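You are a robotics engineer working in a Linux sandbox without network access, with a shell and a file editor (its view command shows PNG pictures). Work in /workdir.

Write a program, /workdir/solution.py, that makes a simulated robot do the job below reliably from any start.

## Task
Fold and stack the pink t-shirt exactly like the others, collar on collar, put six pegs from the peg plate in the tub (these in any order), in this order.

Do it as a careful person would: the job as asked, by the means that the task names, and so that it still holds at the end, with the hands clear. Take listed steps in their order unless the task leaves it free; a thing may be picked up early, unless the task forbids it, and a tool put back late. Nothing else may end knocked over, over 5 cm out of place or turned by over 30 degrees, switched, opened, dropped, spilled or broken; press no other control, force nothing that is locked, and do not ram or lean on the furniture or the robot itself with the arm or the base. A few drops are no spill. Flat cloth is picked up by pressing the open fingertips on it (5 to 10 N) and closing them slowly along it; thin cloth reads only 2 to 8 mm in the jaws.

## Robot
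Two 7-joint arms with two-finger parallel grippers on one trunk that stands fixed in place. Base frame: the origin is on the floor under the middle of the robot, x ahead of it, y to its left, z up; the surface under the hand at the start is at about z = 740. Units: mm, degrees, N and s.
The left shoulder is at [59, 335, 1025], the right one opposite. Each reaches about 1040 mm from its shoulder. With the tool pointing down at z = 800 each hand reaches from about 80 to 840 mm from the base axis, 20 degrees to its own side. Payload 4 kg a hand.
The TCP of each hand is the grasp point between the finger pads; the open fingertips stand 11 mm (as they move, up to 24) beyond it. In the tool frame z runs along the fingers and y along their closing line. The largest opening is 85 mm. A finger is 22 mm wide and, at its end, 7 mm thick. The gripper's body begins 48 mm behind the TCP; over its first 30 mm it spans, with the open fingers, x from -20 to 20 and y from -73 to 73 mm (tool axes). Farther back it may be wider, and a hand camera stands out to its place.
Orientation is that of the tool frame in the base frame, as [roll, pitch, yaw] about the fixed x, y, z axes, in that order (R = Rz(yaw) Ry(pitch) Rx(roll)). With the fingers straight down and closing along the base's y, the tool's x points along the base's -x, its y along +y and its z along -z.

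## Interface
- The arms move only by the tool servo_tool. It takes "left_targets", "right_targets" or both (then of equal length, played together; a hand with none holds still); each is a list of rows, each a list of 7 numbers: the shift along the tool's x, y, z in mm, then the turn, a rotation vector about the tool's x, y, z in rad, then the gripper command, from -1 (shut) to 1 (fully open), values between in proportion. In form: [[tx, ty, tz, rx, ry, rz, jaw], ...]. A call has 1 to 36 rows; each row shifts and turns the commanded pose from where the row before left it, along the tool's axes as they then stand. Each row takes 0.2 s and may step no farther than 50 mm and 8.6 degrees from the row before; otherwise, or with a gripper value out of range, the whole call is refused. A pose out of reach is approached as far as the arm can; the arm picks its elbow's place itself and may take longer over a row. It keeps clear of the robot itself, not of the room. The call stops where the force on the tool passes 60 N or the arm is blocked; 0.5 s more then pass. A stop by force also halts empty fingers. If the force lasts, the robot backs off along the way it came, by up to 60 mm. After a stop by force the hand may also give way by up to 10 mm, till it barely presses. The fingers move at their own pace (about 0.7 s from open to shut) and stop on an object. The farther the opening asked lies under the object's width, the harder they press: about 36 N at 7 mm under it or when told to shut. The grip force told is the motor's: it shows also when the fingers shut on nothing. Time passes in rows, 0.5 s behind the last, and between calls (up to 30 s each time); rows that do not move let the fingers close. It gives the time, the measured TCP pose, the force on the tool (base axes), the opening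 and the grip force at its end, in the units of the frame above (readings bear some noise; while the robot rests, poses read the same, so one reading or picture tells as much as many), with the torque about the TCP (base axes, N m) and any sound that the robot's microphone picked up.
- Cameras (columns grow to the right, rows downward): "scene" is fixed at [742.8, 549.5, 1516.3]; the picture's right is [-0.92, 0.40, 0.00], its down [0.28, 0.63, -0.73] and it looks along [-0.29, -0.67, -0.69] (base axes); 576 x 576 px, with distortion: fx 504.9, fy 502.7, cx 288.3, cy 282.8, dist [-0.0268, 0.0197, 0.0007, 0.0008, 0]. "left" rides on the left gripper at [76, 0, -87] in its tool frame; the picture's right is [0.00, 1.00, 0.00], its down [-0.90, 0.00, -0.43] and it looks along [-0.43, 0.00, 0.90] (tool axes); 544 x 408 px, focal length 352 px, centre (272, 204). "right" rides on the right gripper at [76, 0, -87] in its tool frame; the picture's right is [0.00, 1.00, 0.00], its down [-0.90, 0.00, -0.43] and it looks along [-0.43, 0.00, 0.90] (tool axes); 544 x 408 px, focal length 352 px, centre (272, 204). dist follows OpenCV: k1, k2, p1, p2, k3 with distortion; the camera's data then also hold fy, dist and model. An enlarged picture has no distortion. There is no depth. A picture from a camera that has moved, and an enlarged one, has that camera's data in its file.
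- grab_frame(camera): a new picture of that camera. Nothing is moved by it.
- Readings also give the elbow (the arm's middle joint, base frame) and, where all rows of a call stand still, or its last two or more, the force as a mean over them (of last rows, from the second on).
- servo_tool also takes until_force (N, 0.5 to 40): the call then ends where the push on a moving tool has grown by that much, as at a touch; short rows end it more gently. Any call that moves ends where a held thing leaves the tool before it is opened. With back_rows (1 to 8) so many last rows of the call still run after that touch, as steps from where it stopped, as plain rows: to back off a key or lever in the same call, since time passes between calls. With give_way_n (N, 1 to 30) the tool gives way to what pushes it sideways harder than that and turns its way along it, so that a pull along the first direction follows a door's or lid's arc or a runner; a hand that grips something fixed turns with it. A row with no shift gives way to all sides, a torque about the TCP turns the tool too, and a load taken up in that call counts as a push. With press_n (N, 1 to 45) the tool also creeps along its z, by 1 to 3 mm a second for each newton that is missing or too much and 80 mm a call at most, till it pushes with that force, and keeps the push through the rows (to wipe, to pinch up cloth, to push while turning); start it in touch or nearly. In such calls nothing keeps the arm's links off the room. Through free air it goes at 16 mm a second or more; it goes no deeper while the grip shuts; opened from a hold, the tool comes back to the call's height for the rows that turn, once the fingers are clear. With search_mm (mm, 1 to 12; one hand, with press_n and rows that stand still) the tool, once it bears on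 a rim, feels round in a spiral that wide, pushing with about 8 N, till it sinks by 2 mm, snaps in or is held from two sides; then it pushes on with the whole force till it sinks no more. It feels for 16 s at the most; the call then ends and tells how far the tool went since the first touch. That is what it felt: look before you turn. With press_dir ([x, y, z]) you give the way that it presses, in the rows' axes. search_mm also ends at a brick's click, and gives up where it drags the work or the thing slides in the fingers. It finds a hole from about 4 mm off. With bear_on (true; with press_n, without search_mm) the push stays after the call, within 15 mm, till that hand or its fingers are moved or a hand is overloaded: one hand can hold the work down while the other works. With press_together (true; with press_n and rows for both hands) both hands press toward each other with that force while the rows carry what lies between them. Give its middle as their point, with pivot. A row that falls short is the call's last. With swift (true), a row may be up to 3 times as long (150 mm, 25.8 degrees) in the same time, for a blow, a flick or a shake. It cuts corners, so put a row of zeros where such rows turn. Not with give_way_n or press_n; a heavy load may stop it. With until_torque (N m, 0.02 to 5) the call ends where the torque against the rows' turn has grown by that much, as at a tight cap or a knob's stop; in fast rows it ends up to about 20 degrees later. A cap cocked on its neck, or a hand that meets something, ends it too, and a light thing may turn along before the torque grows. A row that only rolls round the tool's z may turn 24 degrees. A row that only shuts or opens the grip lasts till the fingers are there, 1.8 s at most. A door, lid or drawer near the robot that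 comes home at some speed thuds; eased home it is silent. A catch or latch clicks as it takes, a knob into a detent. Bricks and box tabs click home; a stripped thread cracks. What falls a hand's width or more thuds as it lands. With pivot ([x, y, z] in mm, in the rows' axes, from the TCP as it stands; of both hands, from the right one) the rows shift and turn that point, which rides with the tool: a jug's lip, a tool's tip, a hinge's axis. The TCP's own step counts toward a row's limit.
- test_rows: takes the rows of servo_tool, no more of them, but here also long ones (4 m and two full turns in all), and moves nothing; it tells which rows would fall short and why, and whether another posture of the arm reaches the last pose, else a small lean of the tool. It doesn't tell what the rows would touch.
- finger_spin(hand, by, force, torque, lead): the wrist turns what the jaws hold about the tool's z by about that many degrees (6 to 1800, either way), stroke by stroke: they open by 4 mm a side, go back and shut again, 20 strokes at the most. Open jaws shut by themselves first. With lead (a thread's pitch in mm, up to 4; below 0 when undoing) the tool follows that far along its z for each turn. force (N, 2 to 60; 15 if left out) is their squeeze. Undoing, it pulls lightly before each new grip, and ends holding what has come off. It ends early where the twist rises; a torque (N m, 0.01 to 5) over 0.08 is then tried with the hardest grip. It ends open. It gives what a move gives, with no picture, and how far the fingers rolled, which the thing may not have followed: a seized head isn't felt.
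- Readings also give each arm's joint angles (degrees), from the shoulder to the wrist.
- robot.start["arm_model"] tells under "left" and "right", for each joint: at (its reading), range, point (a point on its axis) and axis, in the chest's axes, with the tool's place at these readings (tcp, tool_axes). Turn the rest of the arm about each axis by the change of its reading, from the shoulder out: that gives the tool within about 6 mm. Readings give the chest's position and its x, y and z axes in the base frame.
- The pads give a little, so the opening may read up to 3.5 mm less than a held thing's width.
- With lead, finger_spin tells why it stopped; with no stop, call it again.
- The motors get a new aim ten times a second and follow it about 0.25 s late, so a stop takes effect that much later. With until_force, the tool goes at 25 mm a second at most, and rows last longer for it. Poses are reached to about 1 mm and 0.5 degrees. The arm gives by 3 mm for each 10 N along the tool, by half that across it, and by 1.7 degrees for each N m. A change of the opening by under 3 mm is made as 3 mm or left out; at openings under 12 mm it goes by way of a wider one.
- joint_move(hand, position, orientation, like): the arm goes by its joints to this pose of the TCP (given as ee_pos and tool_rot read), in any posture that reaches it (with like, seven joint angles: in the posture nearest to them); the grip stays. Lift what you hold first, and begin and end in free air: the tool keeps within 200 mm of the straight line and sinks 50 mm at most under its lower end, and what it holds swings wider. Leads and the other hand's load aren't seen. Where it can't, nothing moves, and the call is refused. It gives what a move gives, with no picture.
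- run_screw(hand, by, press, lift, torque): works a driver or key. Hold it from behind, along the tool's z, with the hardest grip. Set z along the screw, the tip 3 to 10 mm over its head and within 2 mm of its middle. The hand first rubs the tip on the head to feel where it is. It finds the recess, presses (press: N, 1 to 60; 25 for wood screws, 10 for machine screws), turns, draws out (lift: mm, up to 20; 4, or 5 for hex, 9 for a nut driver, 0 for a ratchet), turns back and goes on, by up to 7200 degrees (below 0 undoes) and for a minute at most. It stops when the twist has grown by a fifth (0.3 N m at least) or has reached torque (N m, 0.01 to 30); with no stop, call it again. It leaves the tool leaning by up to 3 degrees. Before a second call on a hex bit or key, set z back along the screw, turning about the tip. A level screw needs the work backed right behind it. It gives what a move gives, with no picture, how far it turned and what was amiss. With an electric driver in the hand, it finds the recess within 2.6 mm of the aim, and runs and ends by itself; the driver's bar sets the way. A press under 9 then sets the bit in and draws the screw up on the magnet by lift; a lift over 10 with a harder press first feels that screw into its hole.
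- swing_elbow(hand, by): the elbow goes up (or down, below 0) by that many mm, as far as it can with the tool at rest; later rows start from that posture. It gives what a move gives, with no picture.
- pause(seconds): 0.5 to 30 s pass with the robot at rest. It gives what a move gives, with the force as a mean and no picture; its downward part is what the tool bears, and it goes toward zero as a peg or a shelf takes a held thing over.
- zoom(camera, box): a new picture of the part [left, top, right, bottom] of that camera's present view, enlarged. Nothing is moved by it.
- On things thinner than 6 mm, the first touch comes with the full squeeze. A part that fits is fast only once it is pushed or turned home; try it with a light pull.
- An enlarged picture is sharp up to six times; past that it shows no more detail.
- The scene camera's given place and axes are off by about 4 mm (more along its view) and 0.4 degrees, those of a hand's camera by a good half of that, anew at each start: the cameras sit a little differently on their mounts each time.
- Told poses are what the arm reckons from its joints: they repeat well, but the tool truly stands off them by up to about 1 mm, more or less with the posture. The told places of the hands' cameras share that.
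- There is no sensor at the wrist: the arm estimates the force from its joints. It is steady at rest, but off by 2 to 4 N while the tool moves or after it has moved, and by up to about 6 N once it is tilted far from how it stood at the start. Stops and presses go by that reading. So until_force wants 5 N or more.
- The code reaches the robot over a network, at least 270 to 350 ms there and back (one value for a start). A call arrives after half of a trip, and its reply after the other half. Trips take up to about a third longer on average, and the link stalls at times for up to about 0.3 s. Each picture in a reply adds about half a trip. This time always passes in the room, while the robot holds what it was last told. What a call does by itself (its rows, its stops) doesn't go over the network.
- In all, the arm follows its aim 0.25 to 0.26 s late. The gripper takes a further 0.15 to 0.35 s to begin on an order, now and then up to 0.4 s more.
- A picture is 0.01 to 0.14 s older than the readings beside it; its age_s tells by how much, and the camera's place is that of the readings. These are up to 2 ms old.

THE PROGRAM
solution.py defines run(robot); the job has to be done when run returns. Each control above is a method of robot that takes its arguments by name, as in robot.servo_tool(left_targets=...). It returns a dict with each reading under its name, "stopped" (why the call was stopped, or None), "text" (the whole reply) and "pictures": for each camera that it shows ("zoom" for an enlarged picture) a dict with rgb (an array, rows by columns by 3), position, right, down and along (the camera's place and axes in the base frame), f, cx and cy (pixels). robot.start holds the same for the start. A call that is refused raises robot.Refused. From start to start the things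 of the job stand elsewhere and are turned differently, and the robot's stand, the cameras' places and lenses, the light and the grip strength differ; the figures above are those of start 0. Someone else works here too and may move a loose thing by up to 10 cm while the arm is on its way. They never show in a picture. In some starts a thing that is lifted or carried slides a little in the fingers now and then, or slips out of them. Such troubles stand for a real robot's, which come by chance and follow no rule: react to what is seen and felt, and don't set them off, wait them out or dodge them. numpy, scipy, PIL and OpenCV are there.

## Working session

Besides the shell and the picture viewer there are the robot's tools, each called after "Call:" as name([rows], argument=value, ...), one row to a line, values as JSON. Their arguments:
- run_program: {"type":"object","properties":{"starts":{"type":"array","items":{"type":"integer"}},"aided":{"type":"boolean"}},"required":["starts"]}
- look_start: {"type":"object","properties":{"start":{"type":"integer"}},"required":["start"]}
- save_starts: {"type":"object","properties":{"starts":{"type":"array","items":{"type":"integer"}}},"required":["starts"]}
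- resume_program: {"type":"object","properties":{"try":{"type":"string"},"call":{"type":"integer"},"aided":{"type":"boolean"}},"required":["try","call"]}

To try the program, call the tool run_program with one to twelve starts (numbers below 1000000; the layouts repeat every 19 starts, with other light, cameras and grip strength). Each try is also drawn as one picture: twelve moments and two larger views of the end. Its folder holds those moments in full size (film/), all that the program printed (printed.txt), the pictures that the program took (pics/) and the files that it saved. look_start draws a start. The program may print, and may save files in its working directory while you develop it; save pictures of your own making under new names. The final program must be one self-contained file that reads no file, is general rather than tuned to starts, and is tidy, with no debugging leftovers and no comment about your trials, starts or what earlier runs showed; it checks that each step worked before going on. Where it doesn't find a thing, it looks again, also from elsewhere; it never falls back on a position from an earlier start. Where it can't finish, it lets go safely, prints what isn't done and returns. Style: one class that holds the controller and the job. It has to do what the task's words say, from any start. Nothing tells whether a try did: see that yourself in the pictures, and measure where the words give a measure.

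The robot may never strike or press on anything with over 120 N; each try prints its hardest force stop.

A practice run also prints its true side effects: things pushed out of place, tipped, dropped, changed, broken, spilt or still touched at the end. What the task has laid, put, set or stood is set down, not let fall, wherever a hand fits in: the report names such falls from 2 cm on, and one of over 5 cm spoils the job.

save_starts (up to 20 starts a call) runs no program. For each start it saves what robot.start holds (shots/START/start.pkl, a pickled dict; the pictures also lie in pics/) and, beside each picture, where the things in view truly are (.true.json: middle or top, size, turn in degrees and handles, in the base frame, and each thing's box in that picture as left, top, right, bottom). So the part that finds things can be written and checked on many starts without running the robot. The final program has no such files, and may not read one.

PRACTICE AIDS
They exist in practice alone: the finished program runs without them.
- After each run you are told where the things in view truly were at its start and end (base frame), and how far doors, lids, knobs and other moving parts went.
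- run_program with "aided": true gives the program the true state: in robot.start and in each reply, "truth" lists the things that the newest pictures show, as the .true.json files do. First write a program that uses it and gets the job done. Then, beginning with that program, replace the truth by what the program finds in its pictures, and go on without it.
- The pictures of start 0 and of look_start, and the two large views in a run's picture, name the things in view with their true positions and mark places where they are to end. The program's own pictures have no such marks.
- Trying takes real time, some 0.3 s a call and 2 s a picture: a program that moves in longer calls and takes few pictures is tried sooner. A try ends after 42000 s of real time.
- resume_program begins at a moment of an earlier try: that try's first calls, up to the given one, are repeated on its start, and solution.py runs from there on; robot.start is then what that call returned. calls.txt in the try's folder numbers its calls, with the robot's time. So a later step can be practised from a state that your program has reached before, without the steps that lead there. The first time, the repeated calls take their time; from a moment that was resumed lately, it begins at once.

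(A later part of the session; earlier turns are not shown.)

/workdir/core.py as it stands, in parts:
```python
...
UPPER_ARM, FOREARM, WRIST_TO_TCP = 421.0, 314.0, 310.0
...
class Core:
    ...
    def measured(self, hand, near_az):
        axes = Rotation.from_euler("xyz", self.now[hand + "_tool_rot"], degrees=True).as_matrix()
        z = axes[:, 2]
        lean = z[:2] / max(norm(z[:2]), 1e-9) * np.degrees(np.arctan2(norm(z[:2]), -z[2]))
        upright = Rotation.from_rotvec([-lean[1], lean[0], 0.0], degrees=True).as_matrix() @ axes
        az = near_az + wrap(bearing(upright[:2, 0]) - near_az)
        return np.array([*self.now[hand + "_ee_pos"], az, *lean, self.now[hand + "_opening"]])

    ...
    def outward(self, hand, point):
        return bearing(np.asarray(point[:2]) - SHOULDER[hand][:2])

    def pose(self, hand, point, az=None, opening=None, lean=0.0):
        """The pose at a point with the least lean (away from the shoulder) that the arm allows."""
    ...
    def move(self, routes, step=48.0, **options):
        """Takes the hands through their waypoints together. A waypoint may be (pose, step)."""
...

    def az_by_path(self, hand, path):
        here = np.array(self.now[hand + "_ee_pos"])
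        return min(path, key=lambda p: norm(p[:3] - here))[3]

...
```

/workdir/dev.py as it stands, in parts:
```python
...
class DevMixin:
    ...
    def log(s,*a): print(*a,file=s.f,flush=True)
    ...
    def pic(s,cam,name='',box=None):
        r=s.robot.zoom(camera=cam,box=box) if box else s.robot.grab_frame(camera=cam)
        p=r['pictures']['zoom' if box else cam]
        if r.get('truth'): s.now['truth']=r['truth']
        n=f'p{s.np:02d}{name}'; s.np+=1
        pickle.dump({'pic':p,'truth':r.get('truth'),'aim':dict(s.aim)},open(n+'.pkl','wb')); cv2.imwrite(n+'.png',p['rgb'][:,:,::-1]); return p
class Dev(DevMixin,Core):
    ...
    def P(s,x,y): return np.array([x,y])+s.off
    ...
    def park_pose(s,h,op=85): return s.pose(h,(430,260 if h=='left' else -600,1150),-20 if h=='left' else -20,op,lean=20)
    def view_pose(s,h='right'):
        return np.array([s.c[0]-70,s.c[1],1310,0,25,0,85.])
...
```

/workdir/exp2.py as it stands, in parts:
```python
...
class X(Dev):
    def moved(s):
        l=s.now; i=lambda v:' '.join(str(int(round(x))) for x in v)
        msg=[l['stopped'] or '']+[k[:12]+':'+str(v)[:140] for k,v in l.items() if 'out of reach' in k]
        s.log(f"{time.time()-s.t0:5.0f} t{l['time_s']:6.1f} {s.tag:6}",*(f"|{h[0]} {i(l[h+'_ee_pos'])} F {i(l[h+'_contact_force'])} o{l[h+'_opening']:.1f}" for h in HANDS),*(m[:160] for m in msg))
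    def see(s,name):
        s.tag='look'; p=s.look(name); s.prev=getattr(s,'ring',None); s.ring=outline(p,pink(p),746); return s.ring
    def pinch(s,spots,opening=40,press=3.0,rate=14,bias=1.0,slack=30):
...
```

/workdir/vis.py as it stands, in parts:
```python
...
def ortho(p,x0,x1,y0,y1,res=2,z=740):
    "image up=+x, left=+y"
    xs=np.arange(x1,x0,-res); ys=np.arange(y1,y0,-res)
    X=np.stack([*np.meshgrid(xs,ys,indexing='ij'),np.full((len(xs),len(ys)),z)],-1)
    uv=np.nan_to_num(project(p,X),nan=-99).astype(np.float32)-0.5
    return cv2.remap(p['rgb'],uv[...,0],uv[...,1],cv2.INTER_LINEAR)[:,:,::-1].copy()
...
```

View /workdir/tmp/v1.png

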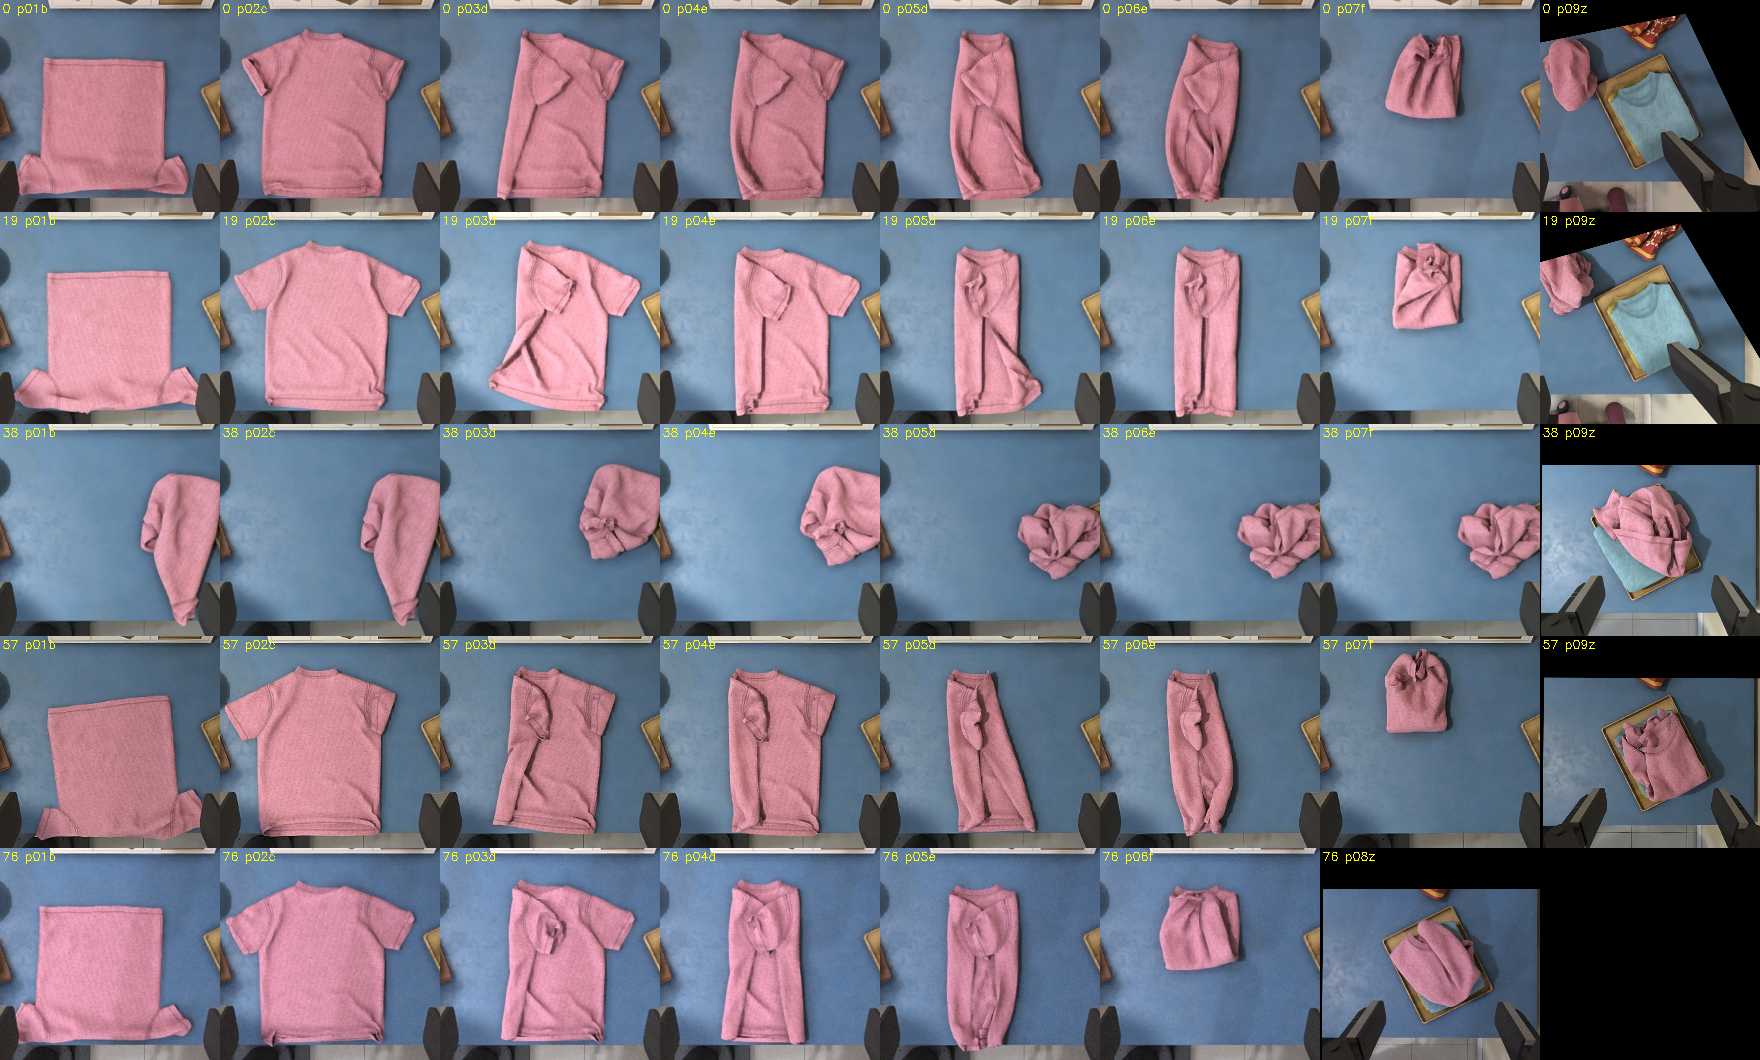

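View /workdir/tmp/v.png

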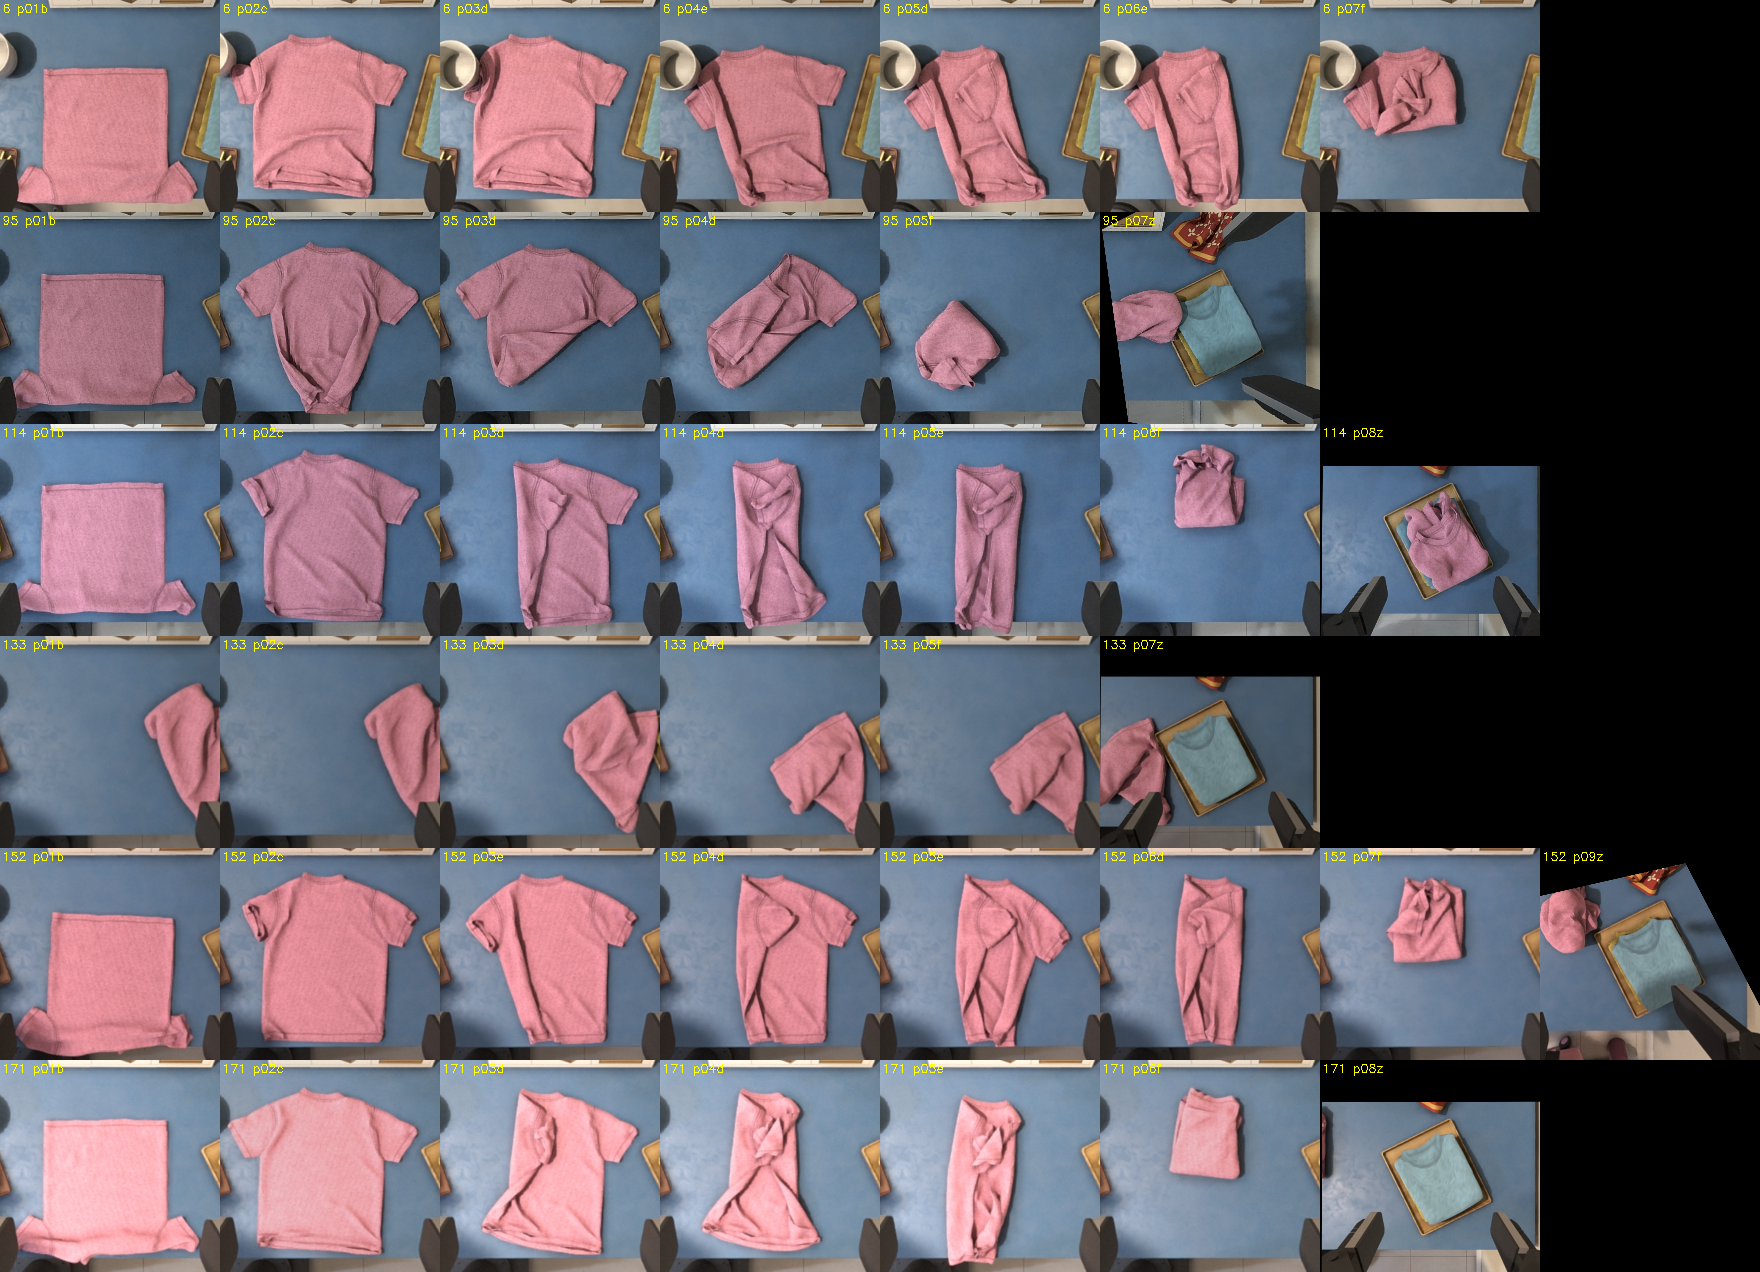

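```bash
cd /workdir && for s in 0 19 171; do echo == $s; grep -A9 '^fold' runs/008_start$s/log.txt | cut -c1-14,56-260; done; for s in 38 133; do echo == $s; sed -n 9,13p runs/008_start$s/log.txt | cut -c1-200; done; echo == 11; head -5 runs/008_start11/log.txt | cut -c1-260; echo == 6; grep -i reach runs/008_start6/log.txt | cut -c1-260; python3 - <<'E'
import pickle,glob,cv2,numpy as np
from vis import *
ims=[];i2=[]
for s in (57,76,114):
    p=pickle.load(open(glob.glob(f'runs/008_start{s}/p*z.pkl')[0] if 0 else sorted(glob.glob(f'runs/008_start{s}/p*z.pkl'))[0],'rb'))['pic']; ims.append(ortho(p,330,660,-900,-570,0.7,800))
for s,n in ((19,'06e'),(171,'06f'),(76,'06f')):
    p=pickle.load(open(f'runs/008_start{s}/p{n}.pkl','rb'))['pic']; i2.append(ortho(p,430,760,-490,-160,0.7,750))
cv2.imwrite('tmp/v.png',np.vstack([np.hstack(ims),np.hstack(i2)]))
E
```

```text
== 0
fold 8.7581351
 2454 t 156.2 502 -312 841 F -2 -2 -1 o49.9 
 2572 t 160.3 527 -316 768 F -3 1 15 o22.6 
az 82.05376598
 2660 t 163.6 642 -333 1081 F 0 0 0 o5.1 
 2749 t 167.3 613 -494 1080 F -1 -1 -1 o4.7  right hand o:row 4 (row 4: joint 1, 6 at its end (1 is at the shoulder); short by 44.0 mm and 17.0 degrees)
 2783 t 168.9 611 -497 1078 F -1 0 -1 o4.7  right hand o:row 1 (row 1: joint 1, 6 at its end (1 is at the shoulder); short by 16.0 mm and 6.0 degrees)
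 2814 t 171.0  604 -499 1092 F 0 -1 -1 o34.7  right hand o:row 4 (row 4: joint 1, 6 at its end (1 is at the shoulder); short by 48.0 mm and 0.0 degrees)
 2825 t 172.9  561 -557 1088 F -1 -1 0 o85.0  right hand o:row 1 (row 1: joint 1 at its end (1 is at the shoulder); short by 27.0 mm and 3.0 degrees)
== 19
fold 0.5245712
 2514 t 164.0 503 -326 842 F -2 0 -1 o50.5 
 2607 t 167.5 528 -326 771 F -4 0 17 o7.3 
az 89.18079870
 2666 t 169.9 647 -330 1082 F -1 0 -2 o6.9 
 2713 t 172.1 617 -485 1081 F 0 1 -2 o6.3  right hand o:row 4 (row 4: joint 1, 6 at its end (1 is at the shoulder); short by 51.0 mm and 21.0 degrees)
 2743 t 173.5 614 -493 1078 F -1 0 -1 o6.3  right hand o:row 1 (row 1: joint 1, 6 at its end (1 is at the shoulder); short by 11.0 mm and 4.0 degrees)
 2781 t 175.9 589 -506 1100 F 0 -1 -1 o35.6  right hand o:row 5 (row 5: joint 1, 6 at its end (1 is at the shoulder); short by 8.0 mm and 0.0 degrees)
 2790 t 177.8 555 -552 1097 F -1 0 0 o85.1  right hand o:row 1 (row 1: joint 1 at its end (1 is at the shoulder); short by 38.0 mm and 4.0 degrees)
== 171
fold -5.759315
 2429 t 149.9 504 -327 840 F -1 1 1 o50.4 
 2529 t 153.7 527 -329 765 F -3 -1 15 o28.8 
az 86.17440901
 2583 t 155.3  576 -332 899 F -2 1 0 o0.0 stopped in row 4 (right hand): the held thing left the tool; the commanded pose is now the measured one
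 2594 t 158.1 r 582 -688 1080 F -2 0 1 o0.0 
 2604 t 162.5 r 397 -786 817 F -2 -1 2 o0.0 
 2610 t 165.9 r 365 -802 876 F 0 -1 2 o34.7 
 2613 t 168.0 r 426 -737 1079 F -2 0 3 o85.1 
== 38
  522 t  32.5 pinch  |l 498 -236 843 F -2 1 0 o40.5 |r 507 -402 843 F 2 0 1 o40.5 
  602 t  36.0 pinch  |l 502 -248 770 F -2 1 10 o5.3 |r 510 -391 768 F 2 2 13 o4.4 
  683 t  39.0 lift   |l 522 -123 1151 F 0 -5 -1 o5.3 |r 524 -517 1151 F 1 3 0 o4.1 
  732 t  40.9 lift   |l 521 -110 1152 F -1 0 0 o0.0 |r 525 -530 1152 F 2 -1 0 o4.1 stopped in row 3 (left hand): the force on the tool changed by as much as was asked; the commanded pose now lies on t
span 405.6
== 133
  590 t  30.4 pinch  |l 483 -242 844 F -1 -1 1 o40.5 |r 520 -434 843 F -1 1 1 o40.0 
  692 t  34.2 pinch  |l 484 -254 766 F -1 -3 6 o0.4 |r 520 -424 768 F -2 3 12 o4.0 
  802 t  37.8 lift   |l 525 -120 1150 F -1 -2 2 o0.4 |r 524 -519 1150 F -1 2 -1 o4.0 
  916 t  42.6 lift   |l 524 -40 1149 F -2 -2 -1 o0.4 |r 525 -599 1151 F -1 2 -1 o4.0 
span 545.0
== 11
    7 t   2.7        |l 496 130 1088 F 1 -1 0 o85.3 |r 476 -490 1051 F 1 0 0 o85.3  right hand o:row 4 (row 4: joint 6, 7 at its end (1 is at the shoulder); short by 26.0 mm and 17.0 degrees)
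    9 t   3.8 heap   |l 496 130 1088 F 1 -1 0 o85.3 |r 477 -490 1051 F 0 0 0 o85.3  right hand o:row 1 (row 1: joint 6, 7 at its end (1 is at the shoulder); short by 57.0 mm and 18.0 degrees)
   11 t   4.9 heap   |l 496 130 1088 F 1 -1 0 o85.3 |r 476 -490 1050 F 0 0 1 o85.3  right hand o:row 1 (row 1: joint 6, 7 at its end (1 is at the shoulder); short by 23.0 mm and 6.0 degrees)
   15 t   6.7 heap   |l 496 130 1088 F 1 -1 0 o85.3 |r 476 -490 1050 F 0 0 1 o0.0  right hand o:row 1 (row 1: joint 6, 7 at its end (1 is at the shoulder); short by 63.0 mm and 18.0 degrees)
   20 t   7.8 lay    |l 496 130 1088 F 1 -1 0 o85.3 |r 476 -489 1050 F 0 0 1 o0.0  right hand o:row 1 (row 1: joint 6, 7 at its end (1 is at the shoulder); short by 11.0 mm and 21.0 degrees)
== 6
```

View /workdir/tmp/v.png

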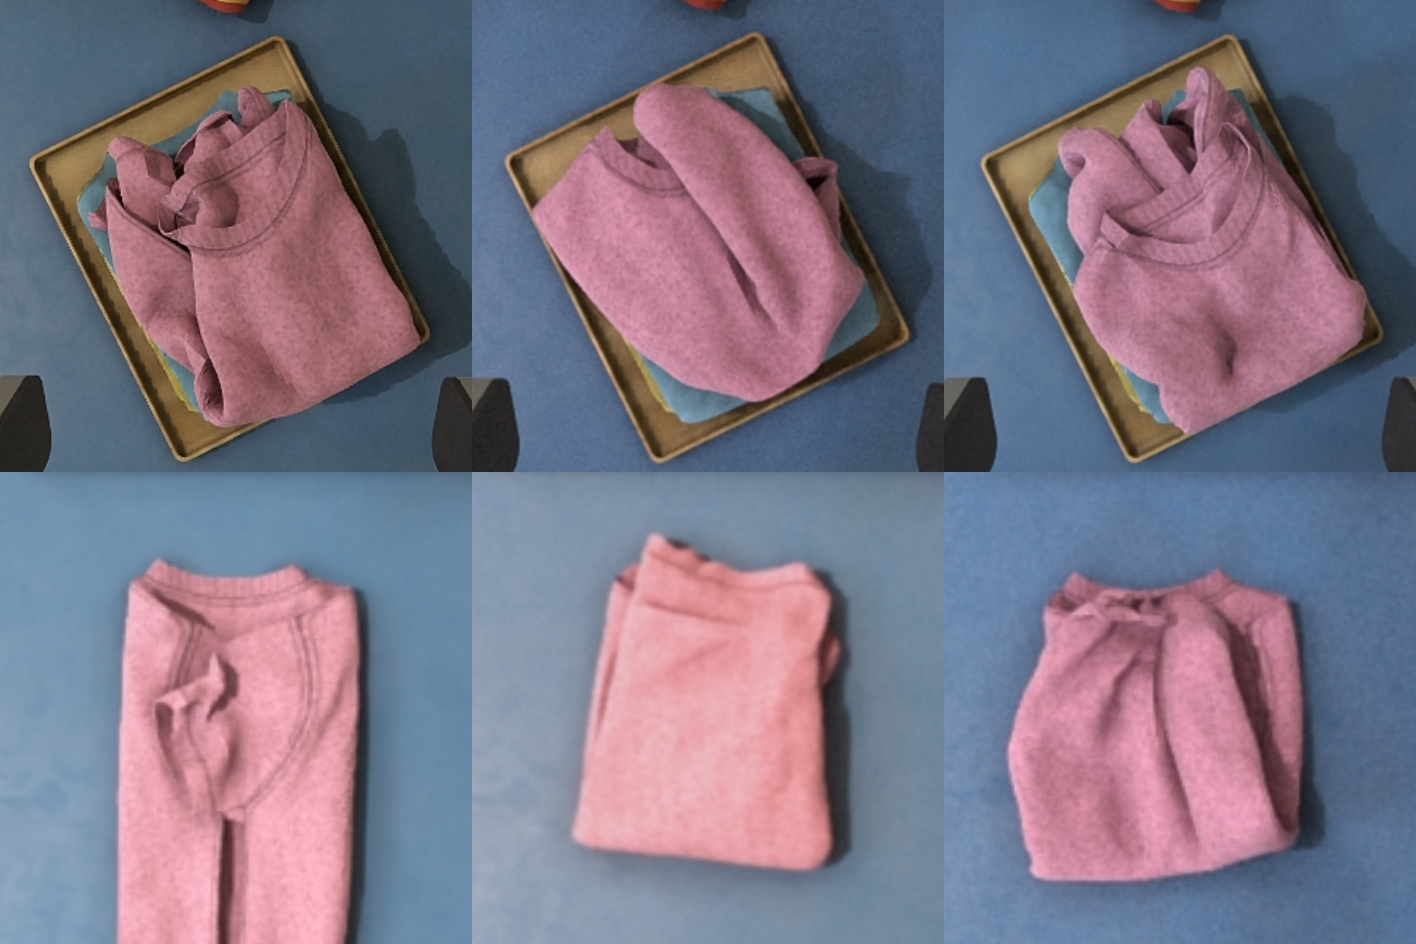

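```bash
cd /workdir
python3 - <<'E'
import pickle,numpy as np
for s in range(19):
    st=pickle.load(open(f'shots/{s}/start.pkl','rb'))
    print(s,np.round(st['left_joint angles']),np.round(st['right_joint angles']),np.round(st['left_ee_pos']),np.round(st['right_ee_pos']))
st=pickle.load(open('shots/0/start.pkl','rb'))
print(st.keys())
for h in('left','right'):
    m=st['arm_model'][h]
    print(m)
E
sed -n 1,200p runs/008_start19/log.txt | cut -c1-150 | awk 'NR>12'
```

```text
0 [-14.  32. -52.  80.  25.  80. 142.] [  2.  18. -35.  80.  10.  85. 144.] [ 508.  192. 1022.] [ 437. -143. 1090.]
1 [-13.  27. -42.  86.  18.  74. 149.] [-17.  18. -52.  88.  14.  81. 143.] [ 498.  218. 1010.] [ 422. -181. 1069.]
2 [  8.  15. -22.  81.   6.  86. 150.] [-25.  31. -64.  80.  28.  86. 142.] [ 432.  156. 1099.] [ 493. -229. 1062.]
3 [ -6.  18. -24.  81.   7.  82. 162.] [-12.  17. -46.  87.  12.  81. 145.] [ 483.  249. 1073.] [ 425. -177. 1074.]
4 [   9.   11.   36.   88.   -6.   83. -152.] [ 45.  22.  -2.  85.   1.  73. 134.] [ 424.  462. 1087.] [ 376.   -2. 1015.]
5 [  -4.    9.   29.  104.   -5.   68. -146.] [ 48.  21.   3.  78.  -1.  81. 134.] [ 372.  500. 1013.] [ 376.    5. 1060.]
6 [ 22.  24. -19.  69.   7.  88. 140.] [-48.  29. -83.  84.  29.  92. 147.] [ 455.   65. 1092.] [ 446. -310. 1102.]
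7 [   1.   11.   29.   87.   -6.   84. -152.] [ 47.  24.  -2.  81.   1.  75. 131.] [ 424.  476. 1092.] [ 375.   26. 1016.]
8 [  29.   27.   53.   87.  -22.   77. -154.] [ 22.  22. -15.  73.   6.  86. 143.] [ 513.  370. 1016.] [ 452.  -84. 1088.]
9 [-37.  20. -60.  84.  18.  85. 157.] [ -2.  32. -40.  74.  20.  80. 143.] [ 455.  297. 1087.] [ 522. -148. 1025.]
10 [ -13.   24.   27.   82.  -11.   76. -139.] [ 51.  23.   4.  74.  -2.  83. 133.] [ 462.  572. 1022.] [ 375.   27. 1066.]
11 [ 38.  46.   4.  32.  -3. 102. 144.] [ -14.   31.   31.   73.  -15.   80. -136.] [ 542.  -40. 1077.] [ 495. -601. 1019.]
12 [ -7.  29. -39.  82.  18.  76. 147.] [-26.  33. -66.  82.  30.  84. 140.] [ 509.  190. 1010.] [ 493. -228. 1046.]
13 [-19.  30. -58.  78.  26.  86. 143.] [ -8.  19. -44.  87.  13.  80. 142.] [ 500.  212. 1061.] [ 431. -160. 1062.]
14 [-48.  38. -88.  94.  38.  86. 137.] [ 13.  20. -24.  74.   8.  87. 143.] [ 448.  308. 1032.] [ 446. -112. 1098.]
15 [133. -45.  77.  89.  45. 100. 129.] [ -3.  32. -40.  78.  20.  77. 143.] [ 456.  295. 1076.] [ 519. -160. 1009.]
16 [-23.  20. -42.  90.  14.  75. 159.] [  4.  19. -34.  79.  11.  85. 143.] [ 469.  275. 1032.] [ 441. -132. 1088.]
17 [ -3.  26. -32.  79.  14.  79. 151.] [-39.  30. -76.  82.  29.  90. 144.] [ 508.  192. 1035.] [ 467. -279. 1087.]
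18 [-21.  30. -46.  79.  21.  81. 155.] [-30.  22. -72.  86.  21.  87. 138.] [ 528.  275. 1033.] [ 415. -199. 1094.]
dict_keys(['stopped', 'text', 'time_s', 'left_ee_pos', 'left_tool_rot', 'left_contact_force', 'left_torque', 'left_opening', 'left_grasp_force', 'left_joint angles', 'left_elbow', 'right_ee_pos', 'right_tool_rot', 'right_contact_force', 'right_torque', 'right_opening', 'right_grasp_force', 'right_joint angles', 'right_elbow', 'chest position', 'chest axes', 'pictures', 'arm_model'])
{'at': [-13.71, 31.83, -52.0, 80.5, 25.06, 79.68, 141.54], 'range': [[-175.0, 175.0], [-126.0, 126.0], [-175.0, 175.0], [2.0, 145.0], [-175.0, 175.0], [-117.0, 117.0], [-175.0, 175.0]], 'point': [[60.0, 330.0, -128.4], [58.7, 335.2, 0.0], [165.0, 367.7, 178.7], [269.6, 389.2, 360.1], [426.9, 256.8, 325.2], [508.4, 191.8, 306.1], [508.2, 191.9, 138.7]], 'axis': [[0.0, 0.0, -1.0], [-0.2371, 0.9715, 0.0], [0.5124, 0.125, 0.8496], [0.5044, 0.7569, -0.4156], [0.77, -0.6121, -0.1801], [0.6224, 0.7827, 0.0012], [0.0, 0.0015, -1.0]], 'slides': [False, False, False, False, False, False, False], 'tcp': [508.2, 192.2, -3.4], 'tool_axes': [[-1.0, 0.0007, 0.0], [0.0007, 1.0, 0.0015], [0.0, 0.0015, -1.0]]}
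{'at': [1.69, 18.13, -34.85, 80.07, 10.35, 84.94, 143.89], 'range': [[-175.0, 175.0], [-126.0, 126.0], [-175.0, 175.0], [2.0, 145.0], [-175.0, 175.0], [-117.0, 117.0], [-175.0, 175.0]], 'point': [[60.0, -330.0, -128.4], [60.2, -335.4, 0.0], [125.8, -339.8, 199.9], [187.6, -332.8, 401.0], [351.7, -205.3, 383.9], [436.9, -143.0, 374.6], [437.0, -142.9, 207.1]], 'axis': [[0.0, 0.0, 1.0], [-0.0295, 0.9996, 0.0], [-0.311, -0.0092, -0.9504], [-0.5671, 0.8042, 0.1778], [-0.8049, -0.5869, 0.0876], [-0.5893, 0.8079, -0.0012], [-0.0012, 0.0006, 1.0]], 'slides': [False, False, False, False, False, False, False], 'tcp': [437.2, -143.0, 65.1], 'tool_axes': [[-1.0, 0.0002, -0.0012], [0.0002, 1.0, -0.0006], [0.0012, -0.0006, -1.0]]}
span 460.59999999999997
  873 t  41.2 lay2   |l 591 -87 1141 F 0 0 1 o3.6 |r 590 -553 1141 F -1 1 -2 o3.6 
  961 t  45.2 lay2   |l 300 -90 773 F -1 -3 1 o3.6 |r 298 -550 773 F -1 2 0 o3.3 
 1002 t  48.1 lay2   |l 301 -89 832 F -1 -1 0 o40.3 |r 299 -551 833 F -1 0 -2 o40.3 
 1006 t  50.7 look   |l 428 262 1152 F -1 1 2 o84.8 |r 456 -336 1311 F -1 -1 -1 o85.1 
 1011 t  53.7 phem   |l 624 -186 844 F -1 0 2 o40.3 |r 623 -475 843 F 0 0 0 o39.9 
 1262 t  66.1 phem   |l 623 -190 770 F -2 -2 9 o5.0 |r 623 -474 766 F -2 2 7 o3.3 
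{'left': np.float64(-134.43325873902242), 'right': np.float64(135.56674126097758)} 306.03856655407
 1366 t  70.5 lay3   |l 685 -169 1223 F 0 -1 1 o4.0 |r 682 -470 1225 F 0 0 -3 o3.3 
 1453 t  74.9 lay3   |l 314 -171 772 F -1 -2 0 o4.0 |r 311 -467 773 F 1 2 -2 o3.3 
 1491 t  77.2 lay3   |l 300 -171 832 F -1 0 0 o39.9 |r 297 -468 833 F -2 0 -1 o40.3 
 1500 t  81.6 look   |l 428 261 1151 F 0 0 1 o85.1 |r 457 -337 1311 F -1 -1 -1 o85.1 
fit [ 716.30292652 -335.44884841  176.90104549] 5.178185474739547
 1504 t  84.0 psl    |l 428 261 1151 F -1 1 1 o85.1 |r 620 -106 844 F 0 1 -1 o40.3 
 1548 t  87.2 psl    |l 428 260 1151 F -1 0 1 o85.1 |r 618 -123 766 F -1 -1 6 o3.6 
 1631 t  91.4 fsl    |l 428 260 1151 F -1 0 1 o85.1 |r 598 -362 776 F -1 0 0 o3.3 
 1678 t  94.3 fsl    |l 428 260 1151 F -2 0 0 o85.1 |r 597 -377 835 F -1 1 -1 o40.3 
 1684 t  97.6 look   |l 428 260 1151 F -3 1 0 o85.1 |r 457 -336 1312 F 1 0 -2 o85.1 
track [ 1.2 -1.3 -0.3] 0.7
 1690 t 100.3 phc    |l 428 260 1151 F -2 1 0 o85.1 |r 346 -196 844 F -2 1 -1 o39.9 
 1743 t 103.2 phc    |l 428 261 1151 F -1 0 1 o85.1 |r 360 -209 766 F -3 1 9 o3.6 
 1834 t 106.8 fhc    |l 428 261 1151 F -2 0 1 o85.1 |r 304 -285 776 F -1 1 0 o3.6 
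 1880 t 109.2 fhc    |l 428 260 1151 F -2 0 0 o85.1 |r 303 -300 836 F -1 0 -2 o40.3 
 1885 t 111.3 look   |l 428 261 1151 F -2 1 0 o85.1 |r 456 -336 1312 F 0 0 -2 o84.8 
track [-11.   10.1   3.2] 1.2
 1892 t 114.4 psl    |l 428 261 1151 F 0 0 -1 o85.1 |r 599 -557 844 F -1 0 -1 o39.9 
 1932 t 117.2 psl    |l 428 261 1151 F 0 0 0 o85.1 |r 598 -540 766 F 0 -1 6 o2.3 
 2032 t 121.4 fsl    |l 428 261 1151 F 0 0 0 o85.1 |r 590 -297 784 F -1 0 0 o2.3 
 2087 t 124.6 fsl    |l 428 261 1151 F 0 1 0 o85.1 |r 590 -283 843 F -2 1 -1 o40.3 
 2094 t 127.4 look   |l 429 262 1151 F -2 2 0 o85.1 |r 457 -335 1312 F -1 -1 -1 o84.8 
track [0. 0. 0.] 0.6
 2102 t 131.1 phc    |l 428 261 1151 F 0 2 0 o85.1 |r 328 -451 844 F -1 1 -1 o40.3 
 2157 t 134.5 phc    |l 428 261 1151 F -1 1 -1 o85.1 |r 337 -434 766 F 0 1 8 o3.6 
 2232 t 138.1 fhc    |l 428 261 1151 F -1 2 0 o85.1 |r 291 -351 776 F -1 -1 -1 o2.6 
 2274 t 141.0 fhc    |l 428 261 1151 F -1 0 1 o85.1 |r 291 -336 836 F 0 0 -2 o39.9 
 2281 t 145.1 look   |l 428 261 1151 F -1 1 0 o85.1 |r 456 -336 1311 F 0 0 -2 o85.1 
track [-0.7 -1.5 -0.6] 0.7
hem end -0.8785269602533035 437.72239073658875
 2287 t 148.2 phalf  |l 428 261 1151 F 0 1 0 o85.1 |r 283 -320 844 F 0 0 -1 o50.5 
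 2343 t 151.7 phalf  |l 428 261 1151 F -1 1 0 o85.1 |r 308 -318 768 F 2 -1 10 o4.0 
 2437 t 156.5 half   |l 428 261 1151 F -1 0 1 o85.1 |r 651 -330 784 F -1 0 -1 o4.0 
 2496 t 158.6 half   |l 428 261 1151 F -1 0 1 o85.1 |r 666 -331 844 F -1 0 -1 o39.9 
 2508 t 160.8 look   |l 428 261 1151 F -2 1 1 o85.1 |r 457 -337 1312 F -1 1 -1 o85.1 
fold 0.5245712908830669 217.66454920414031
 2514 t 164.0 ptr    |l 428 261 1151 F -2 1 0 o85.1 |r 503 -326 842 F -2 0 -1 o50.5 
 2607 t 167.5 ptr    |l 428 261 1151 F -2 1 0 o85.1 |r 528 -326 771 F -4 0 17 o7.3 
az 89.18079870776558 -62.0
 2666 t 169.9 carry  |l 428 261 1151 F -2 1 1 o85.1 |r 647 -330 1082 F -1 0 -2 o6.9 
 2713 t 172.1 carry  |l 428 261 1151 F -2 1 1 o85.1 |r 617 -485 1081 F 0 1 -2 o6.3  right hand o:row 4 (row 4: joint 1, 6 at its end (1 is at the shou
 2743 t 173.5 carry  |l 428 261 1151 F -2 1 1 o85.1 |r 614 -493 1078 F -1 0 -1 o6.3  right hand o:row 1 (row 1: joint 1, 6 at its end (1 is at the sho
 2781 t 175.9 carry  |l 428 261 1151 F -2 1 1 o85.1 |r 589 -506 1100 F 0 -1 -1 o35.6  right hand o:row 5 (row 5: joint 1, 6 at its end (1 is at the sh
 2790 t 177.8 carry  |l 428 261 1151 F -1 1 2 o85.1 |r 555 -552 1097 F -1 0 0 o85.1  right hand o:row 1 (row 1: joint 1 at its end (1 is at the should
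```

```bash
cd /workdir && python3 - <<'E'
s=open('core.py').read()
s=s.replace('''    def az_by_path(''','''    def swing(self, hand, pose):
        """Goes to a pose by the joints, into the posture with the elbow up and the wrist unwound."""
        side = 1 if hand == "right" else -1
        axes = self.axes(pose)
        out = self.outward(hand, pose[:3] - WRIST_TO_TCP * axes[:, 2])
        like = [side * out, 15, 0, 80, 0, 80, float(np.clip(side * (pose[3] - out), -170, 170))]
        try:
            self.now = self.robot.joint_move(hand=hand, position=[float(v) for v in pose[:3]], like=like,
                                             orientation=Rotation.from_matrix(axes).as_euler("xyz", degrees=True).tolist())
        except self.robot.Refused as refusal:
            self.refused(refusal)
            return False
        self.aim[hand][:6] = self.measured(hand, pose[3])[:6] if self.now["stopped"] else pose[:6]
        self.moved()
        return not self.now["stopped"]

    def refused(self, refusal):
        pass

    def az_by_path(''')
open('core.py','w').write(s)
E
cat > solution.py <<'E'
import sys
sys.path.insert(0,'/workdir')
from exp2 import *
@guard
def run(d):
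    d.refused=lambda r:d.log('REFUSED',str(r)[:300])
    J=lambda:d.log('   J',np.round(d.now['left_joint angles']),np.round(d.now['right_joint angles']))
    V=lambda x,y,ln,z=1310,az=0:np.array([x,y,z,az,ln,0,85.])
    d.swing('left',V(480,400,37)); J(); d.log(d.now['text'][:300] if d.start==0 else '')
    d.swing('right',V(480,-200,37)); J()
    d.pic('left','s'); d.pic('right','s'); d.pic('scene','s')
    d.move({'right':V(480,-650,37)},140); J(); d.pic('right','s')
    d.move({'right':V(*(d.P(487,-738)-[34,0]),25,1060)},140); J(); d.pic('right','pile')
    d.swing('right',d.view_pose()); J(); d.pic('right','patch')
    t=d.P(540,20); h='left' if t[1]>120 else 'right'
    if h=='left': d.move({'right':d.park_pose('right')},140)
    d.move({h:V(t[0]-34,t[1],25,1110)},140); J(); d.pic(h,'pegs')
    if d.start==0:
        r=d.robot.test_rows(right_targets=[[0,0,100,0,0,0,1],[0,900,0,0,0,0,1],[0,0,0,0,0,3.0,1]]); d.log({k:v for k,v in r.items()})
        r=d.robot.test_rows(right_targets=[[0,0,100,0,0,0,1]]); d.log({k:v for k,v in r.items()})
E
```

```text
(no output)
```

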